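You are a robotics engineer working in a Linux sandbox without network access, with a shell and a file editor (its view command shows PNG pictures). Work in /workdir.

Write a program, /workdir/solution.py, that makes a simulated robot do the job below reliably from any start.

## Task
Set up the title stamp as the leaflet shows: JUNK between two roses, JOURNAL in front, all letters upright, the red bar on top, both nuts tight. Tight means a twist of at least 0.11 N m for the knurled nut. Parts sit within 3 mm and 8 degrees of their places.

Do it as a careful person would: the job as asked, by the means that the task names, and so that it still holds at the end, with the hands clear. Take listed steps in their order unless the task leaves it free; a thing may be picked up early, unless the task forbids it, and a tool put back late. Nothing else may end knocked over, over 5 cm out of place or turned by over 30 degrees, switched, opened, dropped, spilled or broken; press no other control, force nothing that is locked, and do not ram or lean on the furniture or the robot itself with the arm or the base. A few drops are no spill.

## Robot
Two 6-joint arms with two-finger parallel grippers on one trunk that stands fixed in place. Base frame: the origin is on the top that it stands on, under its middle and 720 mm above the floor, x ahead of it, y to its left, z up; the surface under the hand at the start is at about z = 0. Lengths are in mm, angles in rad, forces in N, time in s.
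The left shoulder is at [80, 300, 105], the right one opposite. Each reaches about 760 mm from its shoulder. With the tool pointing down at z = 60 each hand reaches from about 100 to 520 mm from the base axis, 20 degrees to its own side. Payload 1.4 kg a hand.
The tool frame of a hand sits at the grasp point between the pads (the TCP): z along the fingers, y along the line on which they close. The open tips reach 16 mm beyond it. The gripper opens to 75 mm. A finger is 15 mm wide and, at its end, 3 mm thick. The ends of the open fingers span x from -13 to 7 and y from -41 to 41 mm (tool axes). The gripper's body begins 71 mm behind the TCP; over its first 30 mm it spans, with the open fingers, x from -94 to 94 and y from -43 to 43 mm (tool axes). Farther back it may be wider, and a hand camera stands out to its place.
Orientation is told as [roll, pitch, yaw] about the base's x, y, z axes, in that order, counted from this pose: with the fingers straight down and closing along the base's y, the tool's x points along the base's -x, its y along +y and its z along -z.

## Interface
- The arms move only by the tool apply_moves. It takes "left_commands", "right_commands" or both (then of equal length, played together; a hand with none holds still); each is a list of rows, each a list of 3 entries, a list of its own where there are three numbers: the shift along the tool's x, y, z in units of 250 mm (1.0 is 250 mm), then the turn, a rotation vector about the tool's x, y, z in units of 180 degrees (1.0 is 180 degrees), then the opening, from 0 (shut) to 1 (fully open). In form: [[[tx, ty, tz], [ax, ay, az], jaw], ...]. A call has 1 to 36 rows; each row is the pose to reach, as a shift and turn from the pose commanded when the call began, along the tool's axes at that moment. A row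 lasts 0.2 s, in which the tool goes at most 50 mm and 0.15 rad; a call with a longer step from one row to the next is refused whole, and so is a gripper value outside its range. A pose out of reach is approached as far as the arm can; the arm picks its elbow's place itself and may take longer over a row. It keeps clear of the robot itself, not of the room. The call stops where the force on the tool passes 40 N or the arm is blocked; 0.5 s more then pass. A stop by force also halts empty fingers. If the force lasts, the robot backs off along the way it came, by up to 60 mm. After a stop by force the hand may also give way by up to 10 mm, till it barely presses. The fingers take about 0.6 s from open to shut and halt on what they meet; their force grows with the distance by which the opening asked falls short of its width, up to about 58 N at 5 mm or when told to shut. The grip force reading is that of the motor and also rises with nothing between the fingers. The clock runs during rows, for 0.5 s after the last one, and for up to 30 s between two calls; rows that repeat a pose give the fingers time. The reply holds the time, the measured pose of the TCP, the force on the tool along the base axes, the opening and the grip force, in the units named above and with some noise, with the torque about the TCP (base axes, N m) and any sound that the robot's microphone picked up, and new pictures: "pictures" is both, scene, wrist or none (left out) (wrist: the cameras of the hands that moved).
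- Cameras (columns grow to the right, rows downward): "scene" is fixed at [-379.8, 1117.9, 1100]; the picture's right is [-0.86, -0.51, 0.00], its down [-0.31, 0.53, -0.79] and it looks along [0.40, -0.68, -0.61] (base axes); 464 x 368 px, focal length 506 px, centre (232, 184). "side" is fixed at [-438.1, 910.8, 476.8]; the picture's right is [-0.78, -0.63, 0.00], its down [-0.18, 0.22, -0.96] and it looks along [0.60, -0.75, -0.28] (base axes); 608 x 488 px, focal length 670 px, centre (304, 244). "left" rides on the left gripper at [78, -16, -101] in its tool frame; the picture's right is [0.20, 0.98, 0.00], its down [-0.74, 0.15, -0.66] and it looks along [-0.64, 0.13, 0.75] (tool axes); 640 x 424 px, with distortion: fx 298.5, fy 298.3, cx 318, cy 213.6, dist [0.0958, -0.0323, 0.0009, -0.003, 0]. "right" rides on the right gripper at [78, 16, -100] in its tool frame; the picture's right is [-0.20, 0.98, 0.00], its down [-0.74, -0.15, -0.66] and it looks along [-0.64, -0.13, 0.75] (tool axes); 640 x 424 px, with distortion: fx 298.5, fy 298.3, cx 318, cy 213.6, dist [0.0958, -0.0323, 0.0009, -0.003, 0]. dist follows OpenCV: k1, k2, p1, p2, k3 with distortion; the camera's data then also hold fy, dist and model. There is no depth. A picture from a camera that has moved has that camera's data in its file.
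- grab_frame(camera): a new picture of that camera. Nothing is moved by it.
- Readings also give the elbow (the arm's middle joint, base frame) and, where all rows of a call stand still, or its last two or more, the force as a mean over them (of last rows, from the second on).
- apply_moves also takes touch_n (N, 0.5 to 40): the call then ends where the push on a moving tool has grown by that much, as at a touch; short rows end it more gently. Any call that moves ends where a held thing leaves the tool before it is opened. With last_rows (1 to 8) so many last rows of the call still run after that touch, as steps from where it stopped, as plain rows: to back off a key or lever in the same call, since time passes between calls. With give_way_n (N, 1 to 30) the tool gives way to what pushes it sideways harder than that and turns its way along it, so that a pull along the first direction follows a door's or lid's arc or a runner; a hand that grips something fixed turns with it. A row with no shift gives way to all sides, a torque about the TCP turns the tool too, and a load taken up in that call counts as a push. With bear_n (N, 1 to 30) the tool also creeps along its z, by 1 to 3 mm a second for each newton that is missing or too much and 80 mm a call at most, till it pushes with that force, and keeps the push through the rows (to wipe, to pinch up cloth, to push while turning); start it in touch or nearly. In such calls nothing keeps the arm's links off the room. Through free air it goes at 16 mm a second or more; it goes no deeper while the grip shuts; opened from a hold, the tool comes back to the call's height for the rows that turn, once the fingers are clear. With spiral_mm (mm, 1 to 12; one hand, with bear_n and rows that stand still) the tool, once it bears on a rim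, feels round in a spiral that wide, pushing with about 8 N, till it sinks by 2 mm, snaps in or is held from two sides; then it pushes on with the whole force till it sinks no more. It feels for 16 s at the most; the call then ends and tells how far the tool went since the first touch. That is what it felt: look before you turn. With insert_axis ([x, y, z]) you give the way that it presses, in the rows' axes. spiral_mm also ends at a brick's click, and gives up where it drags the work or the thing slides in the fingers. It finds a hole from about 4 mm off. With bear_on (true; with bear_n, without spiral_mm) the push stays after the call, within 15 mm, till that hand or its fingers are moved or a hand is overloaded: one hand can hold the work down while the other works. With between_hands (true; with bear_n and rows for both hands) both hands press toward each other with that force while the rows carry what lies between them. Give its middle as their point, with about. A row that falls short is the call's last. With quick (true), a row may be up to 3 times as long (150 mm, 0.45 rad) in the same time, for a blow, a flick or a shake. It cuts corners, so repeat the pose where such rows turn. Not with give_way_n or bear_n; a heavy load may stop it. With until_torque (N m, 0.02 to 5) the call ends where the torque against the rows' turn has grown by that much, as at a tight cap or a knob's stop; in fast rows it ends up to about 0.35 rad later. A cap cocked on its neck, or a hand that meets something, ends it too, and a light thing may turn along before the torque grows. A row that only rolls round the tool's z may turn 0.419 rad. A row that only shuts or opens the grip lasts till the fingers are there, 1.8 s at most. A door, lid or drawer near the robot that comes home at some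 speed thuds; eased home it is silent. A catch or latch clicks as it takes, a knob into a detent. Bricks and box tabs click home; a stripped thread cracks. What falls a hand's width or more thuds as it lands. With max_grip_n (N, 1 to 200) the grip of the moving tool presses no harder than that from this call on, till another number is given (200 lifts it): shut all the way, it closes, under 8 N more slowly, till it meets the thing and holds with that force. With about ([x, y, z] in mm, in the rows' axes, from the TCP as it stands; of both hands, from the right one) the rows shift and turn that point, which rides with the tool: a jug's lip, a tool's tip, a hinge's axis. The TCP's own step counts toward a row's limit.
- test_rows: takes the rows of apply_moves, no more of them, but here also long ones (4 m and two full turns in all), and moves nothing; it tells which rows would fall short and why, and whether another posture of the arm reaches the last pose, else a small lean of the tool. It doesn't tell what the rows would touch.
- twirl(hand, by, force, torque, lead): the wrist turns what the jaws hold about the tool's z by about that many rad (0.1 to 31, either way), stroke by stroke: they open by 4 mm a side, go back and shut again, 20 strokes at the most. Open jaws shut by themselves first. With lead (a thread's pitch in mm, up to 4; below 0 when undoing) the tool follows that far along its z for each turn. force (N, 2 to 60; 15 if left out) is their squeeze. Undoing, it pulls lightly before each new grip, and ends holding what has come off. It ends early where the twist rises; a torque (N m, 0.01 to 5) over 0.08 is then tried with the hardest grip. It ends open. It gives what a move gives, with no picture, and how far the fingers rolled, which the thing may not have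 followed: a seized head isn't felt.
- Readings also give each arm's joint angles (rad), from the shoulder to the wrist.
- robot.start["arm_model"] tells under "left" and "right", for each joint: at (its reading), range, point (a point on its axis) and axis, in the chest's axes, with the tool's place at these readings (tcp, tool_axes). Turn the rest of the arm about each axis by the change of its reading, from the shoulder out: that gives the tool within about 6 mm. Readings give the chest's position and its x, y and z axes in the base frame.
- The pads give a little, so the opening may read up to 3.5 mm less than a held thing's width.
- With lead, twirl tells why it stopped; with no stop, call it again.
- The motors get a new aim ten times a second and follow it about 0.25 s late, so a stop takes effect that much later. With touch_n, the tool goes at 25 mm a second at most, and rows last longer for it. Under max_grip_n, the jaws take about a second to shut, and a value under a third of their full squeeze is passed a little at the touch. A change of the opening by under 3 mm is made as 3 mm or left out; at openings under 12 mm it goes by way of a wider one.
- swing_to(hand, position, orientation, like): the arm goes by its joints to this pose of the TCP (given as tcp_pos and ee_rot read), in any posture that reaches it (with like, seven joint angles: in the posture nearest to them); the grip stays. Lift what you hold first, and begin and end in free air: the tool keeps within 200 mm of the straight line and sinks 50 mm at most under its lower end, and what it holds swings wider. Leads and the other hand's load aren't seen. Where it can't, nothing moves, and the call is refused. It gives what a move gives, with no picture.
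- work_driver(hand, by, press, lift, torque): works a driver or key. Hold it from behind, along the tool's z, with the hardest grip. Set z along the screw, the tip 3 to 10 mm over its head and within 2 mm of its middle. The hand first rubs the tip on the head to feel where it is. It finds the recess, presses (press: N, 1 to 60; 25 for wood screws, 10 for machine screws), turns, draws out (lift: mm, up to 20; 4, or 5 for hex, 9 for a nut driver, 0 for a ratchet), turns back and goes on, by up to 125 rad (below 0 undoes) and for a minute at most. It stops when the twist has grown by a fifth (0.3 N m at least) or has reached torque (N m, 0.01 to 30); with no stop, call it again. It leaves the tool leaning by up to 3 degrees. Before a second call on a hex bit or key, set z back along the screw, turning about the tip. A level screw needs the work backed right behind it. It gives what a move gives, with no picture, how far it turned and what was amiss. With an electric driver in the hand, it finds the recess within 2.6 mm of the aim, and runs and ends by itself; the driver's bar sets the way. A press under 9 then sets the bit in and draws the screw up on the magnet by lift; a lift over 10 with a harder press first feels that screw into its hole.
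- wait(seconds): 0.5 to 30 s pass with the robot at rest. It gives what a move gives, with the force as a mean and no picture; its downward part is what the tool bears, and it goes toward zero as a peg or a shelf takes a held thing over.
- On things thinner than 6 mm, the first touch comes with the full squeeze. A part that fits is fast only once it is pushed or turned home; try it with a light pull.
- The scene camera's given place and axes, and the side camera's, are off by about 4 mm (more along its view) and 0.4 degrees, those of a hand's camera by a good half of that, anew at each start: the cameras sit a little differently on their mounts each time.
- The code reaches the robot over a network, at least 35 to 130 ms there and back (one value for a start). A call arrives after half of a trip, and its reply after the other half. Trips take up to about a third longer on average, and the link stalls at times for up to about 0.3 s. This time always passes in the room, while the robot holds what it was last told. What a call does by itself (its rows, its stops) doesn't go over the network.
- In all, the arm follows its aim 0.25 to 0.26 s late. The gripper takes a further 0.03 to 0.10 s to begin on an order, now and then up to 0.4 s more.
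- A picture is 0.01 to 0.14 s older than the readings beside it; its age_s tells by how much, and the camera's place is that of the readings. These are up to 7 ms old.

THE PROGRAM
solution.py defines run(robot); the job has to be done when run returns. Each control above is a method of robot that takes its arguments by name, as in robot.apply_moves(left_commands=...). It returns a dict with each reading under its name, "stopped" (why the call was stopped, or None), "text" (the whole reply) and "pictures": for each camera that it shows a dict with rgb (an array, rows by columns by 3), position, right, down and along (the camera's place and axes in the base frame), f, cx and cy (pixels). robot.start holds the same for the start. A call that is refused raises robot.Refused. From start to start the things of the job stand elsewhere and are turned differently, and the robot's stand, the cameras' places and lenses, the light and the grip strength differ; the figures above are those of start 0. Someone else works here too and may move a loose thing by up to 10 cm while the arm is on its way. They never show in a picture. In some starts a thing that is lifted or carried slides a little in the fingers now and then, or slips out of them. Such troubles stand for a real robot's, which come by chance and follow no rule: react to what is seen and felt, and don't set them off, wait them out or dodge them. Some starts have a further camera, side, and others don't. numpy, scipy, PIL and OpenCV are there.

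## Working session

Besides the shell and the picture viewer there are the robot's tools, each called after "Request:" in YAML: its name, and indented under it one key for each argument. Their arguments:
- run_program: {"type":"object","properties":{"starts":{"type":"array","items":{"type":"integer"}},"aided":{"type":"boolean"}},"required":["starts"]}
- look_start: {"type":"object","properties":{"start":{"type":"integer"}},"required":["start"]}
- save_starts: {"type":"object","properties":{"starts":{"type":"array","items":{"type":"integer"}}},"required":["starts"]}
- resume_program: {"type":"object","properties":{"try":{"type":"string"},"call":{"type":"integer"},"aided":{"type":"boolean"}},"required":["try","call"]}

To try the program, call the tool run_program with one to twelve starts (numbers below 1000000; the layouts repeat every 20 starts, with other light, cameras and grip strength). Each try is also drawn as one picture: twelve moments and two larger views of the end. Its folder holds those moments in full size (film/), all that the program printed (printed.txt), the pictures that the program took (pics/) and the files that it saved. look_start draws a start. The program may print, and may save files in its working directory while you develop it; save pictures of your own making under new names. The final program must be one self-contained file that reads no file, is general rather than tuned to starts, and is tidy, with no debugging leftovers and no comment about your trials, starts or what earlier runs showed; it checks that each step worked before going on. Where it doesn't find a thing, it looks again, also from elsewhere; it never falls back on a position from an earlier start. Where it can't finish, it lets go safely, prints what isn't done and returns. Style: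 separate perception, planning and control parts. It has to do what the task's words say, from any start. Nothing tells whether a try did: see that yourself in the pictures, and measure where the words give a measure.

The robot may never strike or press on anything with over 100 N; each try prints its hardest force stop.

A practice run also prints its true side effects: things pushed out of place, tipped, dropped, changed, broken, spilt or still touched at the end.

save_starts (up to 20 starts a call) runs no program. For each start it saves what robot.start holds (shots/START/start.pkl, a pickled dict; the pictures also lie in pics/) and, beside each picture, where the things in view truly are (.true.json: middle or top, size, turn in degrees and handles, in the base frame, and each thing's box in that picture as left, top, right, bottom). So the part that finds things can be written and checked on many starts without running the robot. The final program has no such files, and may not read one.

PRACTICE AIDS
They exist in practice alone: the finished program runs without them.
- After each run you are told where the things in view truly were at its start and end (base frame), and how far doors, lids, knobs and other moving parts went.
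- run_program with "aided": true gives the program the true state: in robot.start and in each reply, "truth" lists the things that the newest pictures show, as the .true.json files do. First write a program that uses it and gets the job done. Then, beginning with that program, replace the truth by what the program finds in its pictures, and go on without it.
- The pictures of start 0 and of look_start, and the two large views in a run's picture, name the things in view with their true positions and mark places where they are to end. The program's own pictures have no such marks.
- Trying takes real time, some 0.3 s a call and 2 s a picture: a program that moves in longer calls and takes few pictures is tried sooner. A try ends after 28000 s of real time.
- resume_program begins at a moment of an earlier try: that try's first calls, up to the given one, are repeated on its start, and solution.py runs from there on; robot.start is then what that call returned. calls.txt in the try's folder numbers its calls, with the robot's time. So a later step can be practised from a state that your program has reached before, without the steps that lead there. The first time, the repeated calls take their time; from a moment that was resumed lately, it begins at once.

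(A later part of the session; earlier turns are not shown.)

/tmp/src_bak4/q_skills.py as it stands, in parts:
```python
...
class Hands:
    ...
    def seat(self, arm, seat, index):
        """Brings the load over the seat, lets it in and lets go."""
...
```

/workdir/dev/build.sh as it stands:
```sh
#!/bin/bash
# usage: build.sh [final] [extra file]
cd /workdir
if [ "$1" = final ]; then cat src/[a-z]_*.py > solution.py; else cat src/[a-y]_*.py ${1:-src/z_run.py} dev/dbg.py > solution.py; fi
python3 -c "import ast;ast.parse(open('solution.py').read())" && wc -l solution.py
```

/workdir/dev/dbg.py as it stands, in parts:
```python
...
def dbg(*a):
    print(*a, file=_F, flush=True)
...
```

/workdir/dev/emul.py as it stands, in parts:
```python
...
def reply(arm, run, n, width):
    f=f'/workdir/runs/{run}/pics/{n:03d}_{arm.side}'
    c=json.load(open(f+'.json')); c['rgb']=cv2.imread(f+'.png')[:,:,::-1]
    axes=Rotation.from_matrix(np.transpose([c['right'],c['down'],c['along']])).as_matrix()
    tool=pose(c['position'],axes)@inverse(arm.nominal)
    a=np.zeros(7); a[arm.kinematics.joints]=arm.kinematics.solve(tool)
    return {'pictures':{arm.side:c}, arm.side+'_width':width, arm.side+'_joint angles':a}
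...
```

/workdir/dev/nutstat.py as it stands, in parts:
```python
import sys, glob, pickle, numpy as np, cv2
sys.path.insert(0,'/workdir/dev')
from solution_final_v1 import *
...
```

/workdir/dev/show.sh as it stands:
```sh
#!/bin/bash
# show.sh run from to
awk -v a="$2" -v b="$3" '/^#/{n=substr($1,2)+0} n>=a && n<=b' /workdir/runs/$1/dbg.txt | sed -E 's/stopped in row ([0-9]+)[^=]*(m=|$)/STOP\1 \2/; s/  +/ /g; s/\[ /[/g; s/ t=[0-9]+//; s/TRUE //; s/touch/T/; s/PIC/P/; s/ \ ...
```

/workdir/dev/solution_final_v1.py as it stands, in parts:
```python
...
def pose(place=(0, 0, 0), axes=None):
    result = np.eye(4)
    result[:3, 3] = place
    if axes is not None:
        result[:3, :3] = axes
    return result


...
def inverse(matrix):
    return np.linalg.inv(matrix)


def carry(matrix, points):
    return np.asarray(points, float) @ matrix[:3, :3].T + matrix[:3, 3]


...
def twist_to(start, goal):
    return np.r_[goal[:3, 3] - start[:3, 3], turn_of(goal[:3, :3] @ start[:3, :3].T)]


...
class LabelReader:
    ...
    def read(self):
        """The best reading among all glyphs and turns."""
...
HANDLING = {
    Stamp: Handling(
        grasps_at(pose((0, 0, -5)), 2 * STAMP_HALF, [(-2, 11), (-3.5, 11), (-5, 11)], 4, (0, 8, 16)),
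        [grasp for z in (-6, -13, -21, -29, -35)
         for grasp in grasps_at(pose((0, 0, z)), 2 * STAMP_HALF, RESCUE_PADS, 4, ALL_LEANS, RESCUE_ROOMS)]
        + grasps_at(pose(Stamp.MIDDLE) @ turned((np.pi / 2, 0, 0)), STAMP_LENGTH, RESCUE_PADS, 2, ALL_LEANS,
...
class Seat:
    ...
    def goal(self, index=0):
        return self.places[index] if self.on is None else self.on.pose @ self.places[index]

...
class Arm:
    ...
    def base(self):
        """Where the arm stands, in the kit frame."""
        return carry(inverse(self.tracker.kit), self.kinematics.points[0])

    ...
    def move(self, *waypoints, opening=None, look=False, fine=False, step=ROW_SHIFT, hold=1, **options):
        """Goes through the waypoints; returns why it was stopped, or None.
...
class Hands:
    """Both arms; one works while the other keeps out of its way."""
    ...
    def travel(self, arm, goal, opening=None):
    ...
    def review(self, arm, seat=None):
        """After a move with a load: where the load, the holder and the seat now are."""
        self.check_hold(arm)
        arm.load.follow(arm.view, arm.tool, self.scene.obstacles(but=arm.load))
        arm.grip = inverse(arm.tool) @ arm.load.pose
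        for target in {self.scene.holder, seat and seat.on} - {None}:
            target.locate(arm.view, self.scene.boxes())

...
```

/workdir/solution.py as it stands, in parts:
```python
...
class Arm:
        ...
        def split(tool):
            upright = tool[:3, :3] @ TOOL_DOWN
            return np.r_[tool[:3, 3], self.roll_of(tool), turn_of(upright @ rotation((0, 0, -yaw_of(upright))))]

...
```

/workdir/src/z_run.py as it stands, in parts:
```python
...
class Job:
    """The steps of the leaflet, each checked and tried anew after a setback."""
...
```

```bash
cd /workdir; f=runs/032_start1119; n=$(grep -B1 "TRIAL nut left 9 5 8.0" $f/dbg.txt | head -1 | sed -E 's/^#([0-9]+).*/\1/'); dev/show.sh 032_start1119 $((n-5)) $((n+9)) 170; echo; dev/show.sh 032_start1114 150 165 10 >/dev/null; n=$(grep -B1 "TRIAL bar right 0 9" runs/032_start1114/dbg.txt | head -1 | sed -E 's/^#([0-9]+).*/\1/'); dev/show.sh 032_start1114 $((n-10)) $((n+32)) 190
```

```text
#63 l P [0.5 83.3 96.9] y=-60 [-0.4 0.5] F=[2.0,-2.1,0.7] w=21.5 m=[-0.2 84.2 78.] 
#64 l P [1. 80.5 100.7] y=-59 [0.1 -0.2] F=[2.6,-3.0,0.4] w=21.5 m=[0.6 81.3 81.7] 
#65 l T P [-0.2 81.9 88.3] y=-59 [0.1 -0.1] F=[0.2,-0.6,0.2] w=21.5 m=[-0.7 82.8 69.3] 
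#66 l T P [0.8 81.1 87.8] y=-60 [0.1 -0.] F=[1.1,-0.9,1.1] w=21.5 m=[0.3 82. 68.8] 
#67 l T P [0.2 80.7 86.5] y=-60 [0.1 -0.] F=[1.3,-1.2,-0.2] w=21.5 m=[-0.3 81.6 67.5] 
#68 l T P [0.4 80.9 78.5] y=-60 [0. 0.] F=[2.5,-1.4,3.0] w=21.5 m=[-0.1 81.8 59.5] 
TRIAL nut left 9 5 8.0 -0.17 0.41 -0.34 0.0 0.0 0.0
#69 l P [1.2 78.8 95.9] y=-60 [0. -0.1] F=[1.2,-1.1,-1.3] w=21.5 m=[0.7 79.6 77.] 
#70 l P [52.4 107.2 111.] y=-60 [0. -0.3] F=[-2.2,2.3,-1.8] w=21.5 m=[51.9 108. 92.] 
#71 l P [0.4 82. 99.1] y=-61 [-0.2 0.6] F=[1.3,-2.5,-0.7] w=21.5 m=[-0.3 83. 80.1] 
#72 l T P [2. 80. 88.2] y=-61 [-0.1 -0.1] F=[-0.1,0.3,0.2] w=21.5 m=[1.5 80.9 69.2] 
#73 l T P [1.7 80.3 87.5] y=-61 [-0.1 -0.1] F=[-2.2,2.2,-1.0] w=21.5 STOP1 m=[1.2 81.2 68.5] 
TRIAL nut left 0 2 2.8 -0.21 0.03 0.25 -0.01 9.0 0.0
#74 l P [3.2 78.4 99.3] y=-61 [-0. -0.4] F=[1.4,-0.6,-0.8] w=21.5 m=[2.7 79.2 80.3] 
#75 l P [54.7 112.7 109.4] y=-60 [-0.1 -0.6] F=[-2.4,2.5,-2.5] w=21.5 m=[54.3 113.4 90.4] 
#76 l P [1.5 79.1 98.9] y=-61 [-0.3 0.2] F=[1.3,-2.7,0.4] w=21.5 m=[0.9 80. 79.9] 
#77 l T P [1.4 80. 87.1] y=-61 [0. -0.1] F=[1.9,-1.6,1.1] w=21.5 m=[0.9 80.9 68.1] 

#21 r P [136.2 -2.9 65.7] y=81 [12.8 -18.1] F=[-1.0,-1.3,-2.6] w=21.9 m=[139.2 82.9 31. 119.8 -79.8 36.1] 
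#22 r P [-0.5 -9.7 105.6] y=90 [-0. -19.6] F=[1.8,3.2,0.1] w=21.9 m=[-1.4 75. 72.7 0.1 -89. 74.4] 
#23 r P [0.1 -2.9 107.] y=90 [-0.4 -20.1] F=[-1.8,-2.5,-1.9] w=21.9 m=[-0. 81.1 75.3 0.4 -82.9 75.5] 
#24 r T P [0.2 -0.1 99.9] y=90 [-0.7 -20.3] F=[0.2,0.5,0.9] w=21.9 m=[0.3 83.9 68.6 0.3 -80.1 68.2] 
#25 r T P [-1.1 -1.7 97.2] y=90 [-0.4 -20.] F=[1.5,2.3,0.9] w=21.9 m=[-0.9 82.2 65.3 -1.2 -81.8 66.] 
#26 r T P [-1. -1.6 98.3] y=90 [-0.5 -20.1] F=[1.1,1.0,-0.9] w=21.9 m=[-0.8 82.4 66.7 -1.1 -81.6 66.9] 
#27 r T P [-0.7 -1. 99.3] y=90 [-0.6 -20.2] F=[-0.3,-0.3,-1.9] w=21.9 m=[-0.5 82.6 68.1 -0.8 -81.4 67.8] 
#28 r T P [-0.7 -1.1 99.2] y=90 [-0.6 -20.2] F=[1.2,3.0,-0.7] w=21.9 m=[-0.5 83. 67.7 -0.8 -81. 67.6] 
#29 r T P [-0.6 -3.9 97.7] y=90 [-0.4 -19.9] F=[0.6,2.3,-0.9] w=21.9 m=[-0.2 79.8 65.9 -1. -84.2 66.8] 
#30 r T P [0.8 -1.2 100.5] y=90 [-0.2 -20.4] F=[0.6,1.6,-0.7] w=21.9 m=[0.6 82.6 69.5 0.9 -81.4 68.7] 
#31 r T P [0.5 -1.6 96.8] y=90 [-0.3 -20.5] F=[-0.9,-1.1,-1.2] w=21.9 STOP1 m=[0.3 82.5 65.9 0.6 -81.5 64.8] 
TRIAL bar right 0 9 10.3 -1.15 0.42 -0.99 0.26 17.3 20.0
#32 r P [0.9 -2. 105.3] y=90 [0.1 -20.1] F=[2.4,3.2,0.2] w=21.9 m=[0.4 82. 73.2 1.1 -82. 74.2] 
#33 r P [51.3 -35.2 114.8] y=90 [-0.6 -20.3] F=[-2.7,-2.9,-1.4] w=21.9 m=[52.2 48.7 83.2 50.9 -115.3 83.3] 
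#34 r P [-3.5 -4.4 104.2] y=90 [0.1 -20.3] F=[0.7,2.0,-1.3] w=21.9 m=[-4.4 79.4 72.7 -3. -84.5 72.7] 
#35 r P [0.3 -1.3 107.3] y=90 [-0.5 -20.6] F=[-1.4,-2.0,-2.3] w=21.9 m=[0.2 82.7 76. 0.6 -81.3 75.5] 
#36 r T P [-0.8 -2.4 99.5] y=90 [-0.1 -20.] F=[0.1,0.8,0.7] w=21.9 m=[-0.4 81.4 67.5 -1.3 -82.6 68.5] 
#37 r T P [1.4 -2.8 98.7] y=89 [-0.2 -20.2] F=[-0.1,1.0,-0.1] w=21.9 m=[2.3 80.8 67. 0.4 -83.2 67.7] 
#38 r T P [1.9 -2. 101.8] y=90 [-0.1 -20.4] F=[0.5,-0.5,0.1] w=21.9 m=[2. 82.1 70.3 1.7 -81.9 70.2] 
#39 r T P [-1.7 -2.8 96.4] y=90 [-0.6 -20.4] F=[1.8,2.3,0.0] w=21.9 m=[-1.6 81. 64.9 -1.5 -83. 65.] 
#40 r T P [-0.7 -1.3 99.7] y=90 [-0.8 -20.7] F=[0.8,-0.4,0.9] w=21.9 m=[-0.4 83.1 68.6 -0.5 -80.9 67.7] 
#41 r T P [-0.1 -2.8 99.1] y=90 [-0.3 -20.4] F=[-0.9,0.1,-0.2] w=21.9 m=[0.3 81.2 67.7 -0.4 -82.8 67.5] 
#42 r T P [1.6 0.1 99.7] y=90 [-0.1 -20.1] F=[-1.0,-0.8,-0.6] w=21.9 m=[1.8 83.9 68. 1.3 -80.1 68.4] 
#43 r T P [1.2 -0.4 96.7] y=90 [-0.2 -20.4] F=[-0.9,-2.4,-2.0] w=21.9 STOP1 m=[1.3 83.7 65.4 1.1 -80.3 64.9] 
TRIAL bar right 9 9 15.0 -2.59 0.73 -2.01 0.64 17.4 20.0
#44 r P [-0.4 -1.1 103.] y=90 [0.3 -20.1] F=[-0.3,0.4,-2.7] w=21.9 m=[-1.1 82.6 71.4 -0.1 -81.4 71.9] 
#45 r P [53.9 27.4 113.] y=90 [0.1 -20.2] F=[-2.2,-3.3,-2.2] w=21.9 m=[53.6 110.8 81.6 53.8 -53.2 81.9] 
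#46 r P [-0.5 -4.3 103.2] y=91 [0.2 -20.] F=[2.2,2.8,-1.2] w=21.9 m=[-2.2 79. 71.6 0.6 -84.9 72.5] 
#47 r P [-0. -3.9 105.5] y=90 [0. -20.1] F=[1.0,0.3,-2.0] w=21.9 m=[0.5 80.2 73.7 -0.7 -83.8 74.2] 
#48 r T P [-0.2 -1.4 101.4] y=90 [-0.4 -20.6] F=[-1.0,-1.7,-0.6] w=21.9 m=[0.3 83. 70.2 -0.4 -81. 69.5] 
#49 r T P [-0.1 -0.2 100.3] y=90 [-0.2 -20.3] F=[-0.6,-0.1,0.6] w=21.9 m=[0.3 83.8 68.9 -0.1 -80.2 68.7] 
#50 r T P [-0.4 -1.4 100.3] y=90 [0.2 -20.1] F=[-0.9,0.3,0.2] w=21.9 m=[-0.9 82.8 68.3 -0.2 -81.2 69.] 
#51 r T P [-0.5 -2.4 96.8] y=90 [0.1 -20.5] F=[-0.1,0.6,0.3] w=21.9 m=[-1. 81.7 65.6 -0.2 -82.3 65.1] 
#52 r T P [-0.1 -2.3 100.9] y=90 [0.1 -20.3] F=[0.5,1.2,0.9] w=21.9 m=[-0.5 81.8 69.4 0.1 -82.2 69.4] 
#53 r T P [-0.4 -3.1 96.1] y=90 [0.2 -20.2] F=[0.5,-0.7,0.8] w=21.7 STOP1 m=[-0.8 81.2 64.3 -0.3 -82.8 64.8] 
#54 r P [1.2 -0.7 105.9] y=90 [0.2 -20.4] F=[0.2,-1.2,-2.1] w=21.7 m=[0.9 83.5 75. 1.1 -80.5 73.9] 
#55 r T P [0.1 -2.9 99.5] y=89 [-0.1 -19.9] F=[-1.1,-2.0,-1.6] w=21.7 m=[0.8 80.6 68.1 -0.7 -83.4 68.4] 
#56 r T P [-1.7 -3.2 97.] y=90 [0.4 -19.9] F=[0.9,2.5,-0.1] w=21.7 m=[-1.7 80.4 65.5 -2.1 -83.6 66.1] 
#57 r T P [-0.4 -1.3 102.1] y=90 [0.2 -20.1] F=[0.1,0.2,-0.1] w=21.7 m=[-0.4 82.7 70.6 -0.9 -81.3 70.8] 
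#58 r T P [0.1 -0.6 97.9] y=90 [0.6 -20.3] F=[-0.4,0.2,-0.2] w=21.7 m=[-0.4 83.5 66.8 -0.2 -80.5 66.2] 
#59 r T P [0.6 -3.4 97.9] y=90 [0.5 -20.] F=[1.1,0.9,0.1] w=21.7 m=[0.4 80.4 66.5 0.2 -83.6 66.7] 
#60 r T P [0.5 -2.3 99.9] y=90 [0.4 -20.1] F=[0.2,1.0,-0.5] w=21.7 m=[0.1 81.2 68.9 0.3 -82.8 68.6] 
#61 r T P [1.2 0. 98.2] y=90 [0.4 -20.1] F=[0.8,-0.7,0.7] w=21.7 m=[0.6 83.4 67.2 1. -80.6 67.1] 
#62 r T P [1.1 -0. 96.7] y=90 [0.4 -20.3] F=[-0.7,-1.3,0.4] w=21.7 STOP1 m=[0.5 83.5 65.8 1. -80.5 65.2] 
#63 r bear_ spira P [1.3 2.9 96.4] y=89 [0.6 -20.3] F=[0.0,-0.7,5.0] w=21.7 {'the right tool went since the first T': [0.1,2.6,-0.2]} m=[1.9 87.1 65.2 0.1 -76.9 64.8] 
```

```bash
cd /workdir; cat > exp/ins.py <<'EOF'
exec(open('/workdir/src/z_run.py').read())
CAP = 700
def trial(self, arm, seat, index, lift, side, tag):
    thing, marks = arm.load, HANDLING[type(arm.load)].marks
    up = 14
    u = arm.base()[:2] - seat.goal(index)[:2, 3]; u /= np.linalg.norm(u); B = np.array([u, (-u[1], u[0])])
    tool_at = lambda h: pose((0, 0, h + up)) @ seat.goal(index) @ inverse(arm.grip)
    offsets = lambda: carry(thing.pose, marks) - carry(seat.goal(index), marks) - (0, 0, up)
    n = [0]
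    def go(*ws, **o):
        n[0] += 1
        arm.move(*ws, fine=True, look=True, **o); self.review(arm)
    def align(tol, h, lift=0, side=0, **o):
        for _ in range(7):
            if np.abs(offsets()[:, :2]).max() < tol and np.abs(offsets()[:, 2] - h).max() < 2.5: return
            go(*([pose(np.r_[side * B[1], 0]) @ tool_at(h + lift)] if lift else []), tool_at(h), **o)
    self.travel(arm, tool_at(seat.height)); self.review(arm)
    t0 = arm.reply['time']
    align(2.5, seat.height)
    align(seat.play, seat.depth + 3, lift, side, touch_n=8)
    a = offsets().mean(0); w = np.abs(offsets()[:, :2]).max()
    go(tool_at(seat.depth - 2), touch_n=8)
    b = offsets().mean(0)
    dbg('TRIAL', tag, arm.side, lift, side, n[0], f"{arm.reply['time'] - t0:.1f}", *np.round(B @ a[:2], 2), *np.round(B @ b[:2], 2), round(a[2] - seat.depth, 1), round(b[2] - seat.depth, 1), round(w, 2))
    self.travel(arm, pose((50, 30 * np.sign(thing.pose[1, 3]), 8)) @ tool_at(seat.height))
_ins = Hands.insert
def insert(self, arm, seat, index):
    for lift, side in [(0, 0), (9, 0), (9, 4)] * (3 if isinstance(arm.load, Nut) else 1):
        trial(self, arm, seat, index, lift, side, type(arm.load).__name__)
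    _ins(self, arm, seat, index)
Hands.insert = insert
Hands.tighten = lambda *a: None
Job.set_stamps = lambda self: []
Job.TRIES = 1
EOF
cat > /tmp/s3.py <<'EOF'
import sys, pickle, numpy as np
sys.path.insert(0,'/workdir/dev')
from solution_final_v1 import *
N=pickle.load(open('/tmp/nuts.pkl','rb')); Z=[]
for name,rows in N:
    g=[inverse(r['tool'])@r['nut'] for r in rows]
    ch=[(i,round(np.degrees(np.linalg.norm(twist_to(a,b)[3:])),1),round(b[2,3]-a[2,3],1),round(rows[i+1]['m'][2],1)) for i,(a,b) in enumerate(zip(g,g[1:])) if np.abs(twist_to(a,b)).max()>1e-3]
    if ch: print(name,len(rows),str(ch).replace('np.float64',''))
    Z+=[(round(r['m'][2],1),bool(r['stopped'])) for r in rows if r['m'][2]<65.2 and 'bear_n' not in r['kw']]
Z=np.array(Z)
for lo in np.arange(57,65.5,0.5): 
    s=(Z[:,0]>=lo)&(Z[:,0]<lo+.5); print(lo,s.sum(),int(Z[s,1].sum()),end=' | ')
EOF
python3 /tmp/s3.py; dev/build.sh exp/ins.py
```

```text
021_start32 23 [(3, (4.4), (1.9), (67.7))]
022_start46 9 [(0, (2.7), (4.8), (90.4))]
022_start47 18 [(3, (12.7), (1.4), (66.8)), (8, (8.3), (-2.0), (89.9))]
025_start58 9 [(0, (2.6), (6.6), (91.5))]
57.0 1 0 | 57.5 0 0 | 58.0 2 0 | 58.5 7 0 | 59.0 48 6 | 59.5 22 1 | 60.0 5 0 | 60.5 4 0 | 61.0 2 0 | 61.5 3 0 | 62.0 0 0 | 62.5 4 4 | 63.0 1 1 | 63.5 10 10 | 64.0 20 20 | 64.5 15 12 | 65.0 3 1 | 2326 solution.py
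```

Request:
run_program:
  starts: [1114,1118,1119]

```text
start 1114: the program ran to its end; ended at 407 s after 255 calls; force stops 0; side effects: none; picture: runs/033_start1114/film.png
truly, at the start (base frame, mm): rose stamp middle [260.0, 325.0, 27.0], turned -90.0 degrees; letter j stamp middle [200.0, 325.0, 27.0], turned -90.0 degrees; letter u stamp middle [200.0, -265.0, 27.0], turned 0.0 degrees; letter n stamp middle [200.0, 225.0, 27.0], turned 0.0 degrees; letter k stamp middle [260.0, -265.0, 27.0], turned -90.0 degrees; rose stamp middle [200.0, -165.0, 27.0], turned -180.0 degrees; letter j stamp middle [200.0, -215.0, 27.0], turned -90.0 degrees; letter o stamp middle [200.0, 275.0, 27.0], turned -90.0 degrees; letter u stamp middle [260.0, 175.0, 27.0], turned -180.0 degrees; letter r stamp middle [260.0, -115.0, 27.0], turned -90.0 degrees; letter n stamp middle [260.0, 275.0, 27.0], turned 0.0 degrees; letter a stamp middle [200.0, 175.0, 27.0], turned -90.0 degrees; letter l stamp middle [260.0, -165.0, 27.0], turned -90.0 degrees; pressure bar middle [359.0, 33.0, 29.0], turned -98.0 degrees; knurled nut middle [330.0, 186.0, 12.0], turned -90.0 degrees; knurled nut middle [331.0, -107.0, 12.0], turned -19.0 degrees
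truly, at the end (base frame, mm): rose stamp middle [260.0, 325.0, 27.0], turned -90.0 degrees; letter j stamp middle [200.0, 325.0, 27.0], turned -90.0 degrees; letter u stamp middle [200.0, -265.0, 27.0], turned 0.0 degrees; letter k stamp middle [260.0, -265.0, 27.0], turned -90.0 degrees; rose stamp middle [200.0, -165.0, 27.0], turned 180.0 degrees; letter j stamp middle [200.0, -215.0, 27.0], turned -90.0 degrees; letter o stamp middle [200.0, 275.0, 27.0], turned -90.0 degrees; letter u stamp middle [260.0, 175.0, 27.0], turned 180.0 degrees; letter r stamp middle [260.0, -115.0, 27.0], turned -90.0 degrees; letter n stamp middle [260.0, 275.0, 27.0], turned 0.0 degrees; letter a stamp middle [200.0, 175.0, 27.0], turned -90.0 degrees; letter l stamp middle [260.0, -165.0, 27.0], turned -90.0 degrees; pressure bar middle [225.0, 31.0, 65.0], turned -90.0 degrees; knurled nut middle [225.0, 112.0, 65.0], turned -151.0 degrees; knurled nut middle [225.0, -52.0, 65.0], turned -17.0 degrees; letter m stamp middle [260.0, -215.0, 27.0], turned 180.0 degrees
The title stamp is set up.

start 1118: the program ran to its end; ended at 295 s after 186 calls; force stops 0; side effects: none; picture: runs/033_start1118/film.png
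truly, at the start (base frame, mm): rose stamp middle [310.0, 275.0, 27.0], turned -90.0 degrees; letter j stamp middle [250.0, 275.0, 27.0], turned -90.0 degrees; letter u stamp middle [250.0, -315.0, 27.0], turned 0.0 degrees; letter n stamp middle [250.0, 175.0, 27.0], turned 0.0 degrees; letter k stamp middle [310.0, -315.0, 27.0], turned -90.0 degrees; rose stamp middle [250.0, -215.0, 27.0], turned -180.0 degrees; letter j stamp middle [250.0, -265.0, 27.0], turned -90.0 degrees; letter o stamp middle [250.0, 225.0, 27.0], turned -90.0 degrees; letter r stamp middle [310.0, -165.0, 27.0], turned -90.0 degrees; letter n stamp middle [310.0, 225.0, 27.0], turned 0.0 degrees; letter a stamp middle [250.0, 125.0, 27.0], turned -90.0 degrees; letter l stamp middle [310.0, -215.0, 27.0], turned -90.0 degrees; pressure bar middle [403.0, -37.0, 29.0], turned 62.0 degrees; knurled nut middle [390.0, 146.0, 12.0], turned -28.0 degrees; knurled nut middle [380.0, -176.0, 12.0], turned -90.0 degrees; letter m stamp middle [310.0, -265.0, 27.0], turned -180.0 degrees
truly, at the end (base frame, mm): rose stamp middle [310.0, 275.0, 27.0], turned -90.0 degrees; letter j stamp middle [250.0, 275.0, 27.0], turned -90.0 degrees; letter u stamp middle [250.0, -315.0, 27.0], turned 0.0 degrees; letter n stamp middle [250.0, 175.0, 27.0], turned 0.0 degrees; letter k stamp middle [310.0, -315.0, 27.0], turned -90.0 degrees; rose stamp middle [250.0, -215.0, 27.0], turned 180.0 degrees; letter j stamp middle [250.0, -265.0, 27.0], turned -90.0 degrees; letter o stamp middle [250.0, 225.0, 27.0], turned -90.0 degrees; letter u stamp middle [310.0, 125.0, 27.0], turned 180.0 degrees; letter r stamp middle [310.0, -165.0, 27.0], turned -90.0 degrees; letter n stamp middle [310.0, 225.0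, 27.0], turned 0.0 degrees; letter a stamp middle [250.0, 125.0, 27.0], turned -90.0 degrees; letter l stamp middle [310.0, -215.0, 27.0], turned -90.0 degrees; pressure bar middle [275.0, -20.0, 65.0], turned 90.0 degrees; knurled nut middle [275.0, 62.0, 65.0], turned 7.0 degrees; knurled nut middle [275.0, -102.0, 65.0], turned -59.0 degrees
The title stamp is set up.

start 1119: the program ran to its end; ended at 506 s after 266 calls; force stops 0; side effects: ts nut1 is still touched; picture: runs/033_start1119/film.png
truly, at the start (base frame, mm): rose stamp middle [310.0, 275.0, 27.0], turned -90.0 degrees; letter j stamp middle [250.0, 275.0, 27.0], turned -90.0 degrees; letter u stamp middle [250.0, -315.0, 27.0], turned 0.0 degrees; letter n stamp middle [250.0, 175.0, 27.0], turned 0.0 degrees; letter k stamp middle [310.0, -315.0, 27.0], turned -90.0 degrees; rose stamp middle [250.0, -215.0, 27.0], turned -180.0 degrees; letter j stamp middle [250.0, -265.0, 27.0], turned -90.0 degrees; letter o stamp middle [250.0, 225.0, 27.0], turned -90.0 degrees; letter u stamp middle [310.0, 125.0, 27.0], turned -180.0 degrees; letter r stamp middle [310.0, -165.0, 27.0], turned -90.0 degrees; letter n stamp middle [310.0, 225.0, 27.0], turned 0.0 degrees; letter a stamp middle [250.0, 125.0, 27.0], turned -90.0 degrees; letter l stamp middle [310.0, -215.0, 27.0], turned -90.0 degrees; pressure bar middle [385.0, -20.0, 31.0], turned -90.0 degrees; knurled nut middle [370.0, 148.0, 12.0], turned -104.0 degrees; knurled nut middle [361.0, -158.0, 12.0], turned -2.0 degrees
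truly, at the end (base frame, mm): rose stamp middle [310.0, 275.0, 27.0], turned -90.0 degrees; letter j stamp middle [250.0, 275.0, 27.0], turned -90.0 degrees; letter u stamp middle [250.0, -315.0, 27.0], turned 0.0 degrees; letter n stamp middle [250.0, 175.0, 27.0], turned 0.0 degrees; letter k stamp middle [310.0, -315.0, 27.0], turned -90.0 degrees; rose stamp middle [250.0, -215.0, 27.0], turned -180.0 degrees; letter j stamp middle [250.0, -265.0, 27.0], turned -90.0 degrees; letter o stamp middle [250.0, 225.0, 27.0], turned -90.0 degrees; letter u stamp middle [310.0, 125.0, 27.0], turned -180.0 degrees; letter r stamp middle [310.0, -165.0, 27.0], turned -90.0 degrees; letter n stamp middle [310.0, 225.0, 27.0], turned 0.0 degrees; letter a stamp middle [250.0, 125.0, 27.0], turned -90.0 degrees; letter l stamp middle [310.0, -215.0, 27.0], turned -90.0 degrees; pressure bar middle [270.0, -19.0, 69.0], turned -91.0 degrees; knurled nut middle [390.0, 250.0, 12.0], turned -7.0 degrees; knurled nut middle [274.0, -102.0, 85.0], turned 30.0 degrees
                                       ^^^^^^^^^^
  File "solution.py", line 2272, in f
    if _time.time() - _T0 > globals().get('CAP', 2700): raise RuntimeError('wall time cap')
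                                                        ^^^^^^^^^^^^^^^^^^^^^^^^^^^^^^^^^^^
RuntimeError: wall time cap
```

```bash
cd /workdir; cp dev/solution_final_v1.py solution.py; grep -h "SETBACK\|Error" runs/033_*/dbg.txt; cat > dev/trials.py <<'EOF'
import sys, numpy as np, collections
np.set_printoptions(precision=2, suppress=True, linewidth=200)
G=collections.defaultdict(list)
for f in sys.argv[1:]:
    for l in open(f):
        if l.startswith('TRIAL'):
            p=l.split(); G[(p[1],p[3],p[4])].append(list(map(float,p[5:])))
for k,v in sorted(G.items()):
    v=np.array(v); land=np.hypot(v[:,4],v[:,5])
    print(k,len(v),f'calls {v[:,0].mean():.1f} t {v[:,1].mean():.1f} aligned',v[:,2:4].mean(0),v[:,2:4].std(0),'land',v[:,4:6].mean(0),v[:,4:6].std(0),'z',v[:,6:8].mean(0),'miss',np.sort(land))
EOF
python3 dev/trials.py runs/033_*/dbg.txt
```

```text
SETBACK something is in the way of the knurled nut
    if _time.time() - _T0 > globals().get('CAP', 2700): raise RuntimeError('wall time cap')
RuntimeError: wall time cap
('Bar', '0', '0') 3 calls 7.0 t 8.3 aligned [-0.08  0.18] [0.18 0.45] land [ 0.7  -0.05] [0.2  0.45] z [ 3.2 -2. ] miss [0.48 0.9  1.09]
('Bar', '9', '0') 3 calls 8.0 t 13.1 aligned [-0.42  0.1 ] [0.54 0.47] land [0.48 0.52] [0.26 0.55] z [ 2.93 -4.03] miss [0.27 0.78 1.39]
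('Bar', '9', '4') 3 calls 7.0 t 12.0 aligned [ 0.18 -0.3 ] [0.49 0.77] land [-0.3   0.05] [0.69 0.2 ] z [ 1.97 -1.77] miss [0.36 0.47 1.22]
('Nut', '0', '0') 18 calls 5.3 t 6.4 aligned [-0.11 -0.03] [0.4  0.24] land [ 0.57 -0.22] [0.73 0.59] z [ 2.77 -1.17] miss [0.28 0.36 0.55 0.57 0.57 0.61 0.62 0.75 0.84 1.1  1.11 1.12 1.34 1.34 1.41 1.53 1.82 2.17]
('Nut', '9', '0') 18 calls 4.8 t 8.0 aligned [-0.1   0.01] [0.33 0.38] land [-0.02 -0.05] [0.62 0.42] z [ 3.22 -1.83] miss [0.09 0.27 0.3  0.34 0.36 0.37 0.39 0.42 0.43 0.49 0.5  0.56 0.67 0.8  0.97 1.24 1.39 1.69]
('Nut', '9', '4') 17 calls 6.4 t 11.2 aligned [-0.1  -0.05] [0.5  0.45] land [-0.13 -0.23] [0.48 0.42] z [ 2.99 -1.92] miss [0.05 0.29 0.32 0.37 0.42 0.44 0.45 0.46 0.49 0.49 0.5  0.55 0.61 1.07 1.13 1.24 1.29]
```

```bash
cd /workdir; grep -n "^==\|SETBACK" runs/033_start1119/dbg.txt | cut -c1-120; n=$(grep -B1 "SETBACK" runs/033_start1119/dbg.txt | head -1 | sed -E 's/^#([0-9]+).*/\1/'); dev/show.sh 033_start1119 $((n-32)) $((n+2)) 150
```

```text
12:== pressure bar right [109.7  -0.5  19.4] -> [ 0.  0. 53.] tilt 1>0 slant 10>10 w22+16 cost 4.2 holder [0. 0. 0.] wal
68:== knurled nut left [ 95.  167.9  17. ] -> [ 0.  82.1 70.5] tilt 0>0 slant 0>0 w24+14 cost 2.1 holder [ 0.   0.1 -0. 
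163:SETBACK something is in the way of the knurled nut
191:== knurled nut left [ 3.8 75.7 68.9] -> [114.2 268.5  20. ] tilt 96>18 slant 42>36 w24+12 cost 23.8 holder [-0.3 -1.
209:== knurled nut right [  86.1 -138.1   17. ] -> [ -1.6 -83.   70.5] tilt 0>0 slant 0>0 w24+14 cost 1.3 holder [-0.3 -
#117 l P [54. 114.1 117.4] y=-59 [0.2 -0.3] F=[-2.4,2.0,-2.3] w=21.5 m=[54.4 113.5 101.] 
#118 l P [-0.1 83.2 110.9] y=-60 [-0.1 0.6] F=[2.9,-3.8,0.8] w=21.5 m=[0.1 82.8 94.4] 
#119 l T P [-0.1 82.2 97.8] y=-59 [-0. 0.1] F=[1.7,-2.0,0.9] w=21.5 m=[0.2 81.7 81.4] 
#120 l T P [-1.3 83.5 92.9] y=-59 [-0. 0.1] F=[2.2,-1.4,-0.4] w=21.5 m=[-1. 83. 76.5] 
TRIAL Nut left 0 0 2 2.6 -0.43 -0.08 1.34 0.05 2.9 -2.0 0.33
#121 l P [50.3 113.6 119.9] y=-59 [-0.1 -0.5] F=[-3.2,2.9,-1.1] w=21.5 m=[50.6 112.9 103.5] 
#122 l P [-1. 83. 110.5] y=-60 [-0.3 0.5] F=[2.7,-2.5,1.0] w=21.5 m=[-0.8 82.6 94.] 
#123 l T P [-0.1 82.5 99.4] y=-59 [0.1 -0.4] F=[0.6,-0.8,2.0] w=21.5 m=[0.3 81.9 83.] 
#124 l T P [-0.1 82.6 100.1] y=-59 [0.1 0.1] F=[-0.3,0.1,0.0] w=21.5 m=[0.2 82. 83.7] 
#125 l T P [-1.2 82.9 91.8] y=-60 [0. 0.2] F=[0.6,-0.3,-0.3] w=21.5 m=[-0.9 82.4 75.4] 
TRIAL Nut left 9 0 3 4.8 -0.12 -0.3 0.91 0.34 5.2 -3.1 0.31
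#126 l P [50. 111.4 121.5] y=-59 [-0. -0.5] F=[-1.7,3.0,-1.8] w=21.5 m=[50.4 110.7 105.] 
#127 l P [0.5 83.8 111.6] y=-60 [-0.2 0.2] F=[-1.6,1.7,-2.0] w=21.5 m=[0.7 83.3 95.2] 
#128 l T P [-1.9 80.8 98.] y=-59 [-0.1 0.2] F=[-0.7,0.3,0.8] w=21.5 m=[-1.7 80.3 81.6] 
#129 l T P [-1.4 82.8 95.7] y=-59 [0.1 0.] F=[1.5,-2.3,0.5] w=21.5 m=[-1. 82.3 79.2] 
#130 l T P [-0.9 83.2 100.2] y=-59 [0.1 -0.1] F=[-0.8,-1.2,0.2] w=21.5 m=[-0.6 82.7 83.8] 
#131 l T P [0.4 81.9 98.8] y=-60 [0.1 0.2] F=[1.1,0.7,0.6] w=21.5 m=[0.7 81.4 82.4] 
#132 l T P [-0.1 82.3 98.4] y=-60 [0.1 0.2] F=[-0.3,0.3,0.5] w=21.5 m=[0.2 81.9 81.9] 
#133 l T P [-0.5 82.9 93.1] y=-60 [0.1 0.2] F=[0.4,-1.5,-0.3] w=21.5 m=[-0.2 82.4 76.7] 
TRIAL Nut left 9 4 6 10.8 -0.28 -0.21 0.4 -0.22 3.4 -1.8 0.34
#134 l P [50.7 112.3 118.9] y=-59 [-0. -0.3] F=[-1.6,1.9,-1.3] w=21.5 m=[51. 111.7 102.5] 
#135 l P [-1.2 82.9 94.5] y=-60 [-0.1 0.4] F=[1.8,-3.1,0.7] w=21.5 m=[-1. 82.4 78.1] 
#136 l P [-0.3 81.7 97.8] y=-60 [-0. -0.] F=[0.2,-0.6,-0.9] w=21.5 m=[-0. 81.2 81.3] 
#137 l T P [-0.7 82.9 87.7] y=-60 [-0. -0.] F=[0.4,-0.3,0.4] w=21.5 m=[-0.3 82.3 71.3] 
#138 l T P [-0.6 82.7 84.4] y=-60 [-0. -0.1] F=[-0.3,-1.5,0.7] w=21.5 m=[-0.3 82.2 68.] 
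#139 l T P [-0.5 82.9 78.2] y=-60 [0. -0.] F=[-0.9,0.8,-1.1] w=21.5 STOP2 m=[-0.2 82.4 61.8] 
#140 l P [-0. 81.1 93.7] y=-59 [-0. -0.1] F=[0.7,-0.4,-2.1] w=21.5 m=[0.3 80.6 77.2] 
#141 l P [0.4 81.5 101.3] y=-60 [-0.1 0.1] F=[-1.3,2.4,-1.4] w=21.5 m=[0.7 80.9 84.9] 
#142 l P [0.6 82.4 98.6] y=-61 [-0.1 0.2] F=[0.5,-1.8,1.1] w=21.5 m=[0.9 81.9 82.2] 
#143 l T P [1.3 82.3 86.7] y=-61 [0.1 0.2] F=[2.1,-2.1,4.8] w=21.5 m=[1.6 81.8 70.3] 
#144 l T P [0.9 82.6 86.8] y=-61 [0.2 -0.2] F=[-1.3,1.5,-1.2] w=21.5 STOP4 m=[1.3 82.1 70.4] 
#145 l T P [1.3 81.2 86.6] y=-61 [0.2 0.2] F=[0.7,0.5,2.6] w=21.5 m=[1.6 80.7 70.1] 
#146 l T P [1.3 80.5 86.8] y=-61 [-0.1 -0.1] F=[-1.7,1.7,-0.3] w=21.5 STOP4 m=[1.6 79.9 70.4] 
#147 l T P [0.1 81.9 86.5] y=-61 [-0.1 0.1] F=[0.7,0.5,0.5] w=21.5 STOP4 m=[0.4 81.3 70.] 
#148 l T P [0.5 81.6 86.4] y=-61 [-0.2 -0.1] F=[0.4,0.5,4.4] w=21.5 m=[0.8 81. 70.] 
#149 l T P [0.2 81.9 86.9] y=-61 [-0.2 -0.1] F=[-1.7,2.6,-1.1] w=21.5 STOP1 m=[0.4 81.3 70.4] 
SETBACK something is in the way of the knurled nut
#150 l [-0.2 81.5 86.5] y=-61 [-0. 0.] F=[-1.4,1.9,-0.4] w=33.7 
#151 l P [0.7 81.3 113.7] y=-61 [-0.2 0.] F=[0.5,-0.4,-1.0] w=33.7 
```

```bash
cd /workdir && ls && ls src dev exp && wc -l src/* && cmp solution.py dev/solution_final_v1.py && echo same
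```

```text
dev
exp
pics
runs
shots
solution.py
src
start0
dev:
ba.py
build.sh
cam.py
crop.py
dbg.py
emul.py
kin.py
lib0.py
lib1.py
lint.py
load.py
mont.py
nutcount.py
nutstat.py
show.sh
solution_final_v1.py
sum.py
trace.py
trials.py

exp:
drop.py
flip.py
ins.py
nuts.py
reach.py
rec.py
replay.txt
self.py
twist.py

src:
a_head.py
b_geom.py
c_edges.py
d_kit.py
e_hand.py
f_labels.py
g_things.py
h_find.py
m_scene.py
n_plan.py
p_arm.py
q_skills.py
z_run.py
    57 src/a_head.py
   179 src/b_geom.py
   252 src/c_edges.py
   201 src/d_kit.py
    21 src/e_hand.py
   174 src/f_labels.py
   242 src/g_things.py
   236 src/h_find.py
    66 src/m_scene.py
   336 src/n_plan.py
   182 src/p_arm.py
   269 src/q_skills.py
   217 src/z_run.py
  2432 total
same
```

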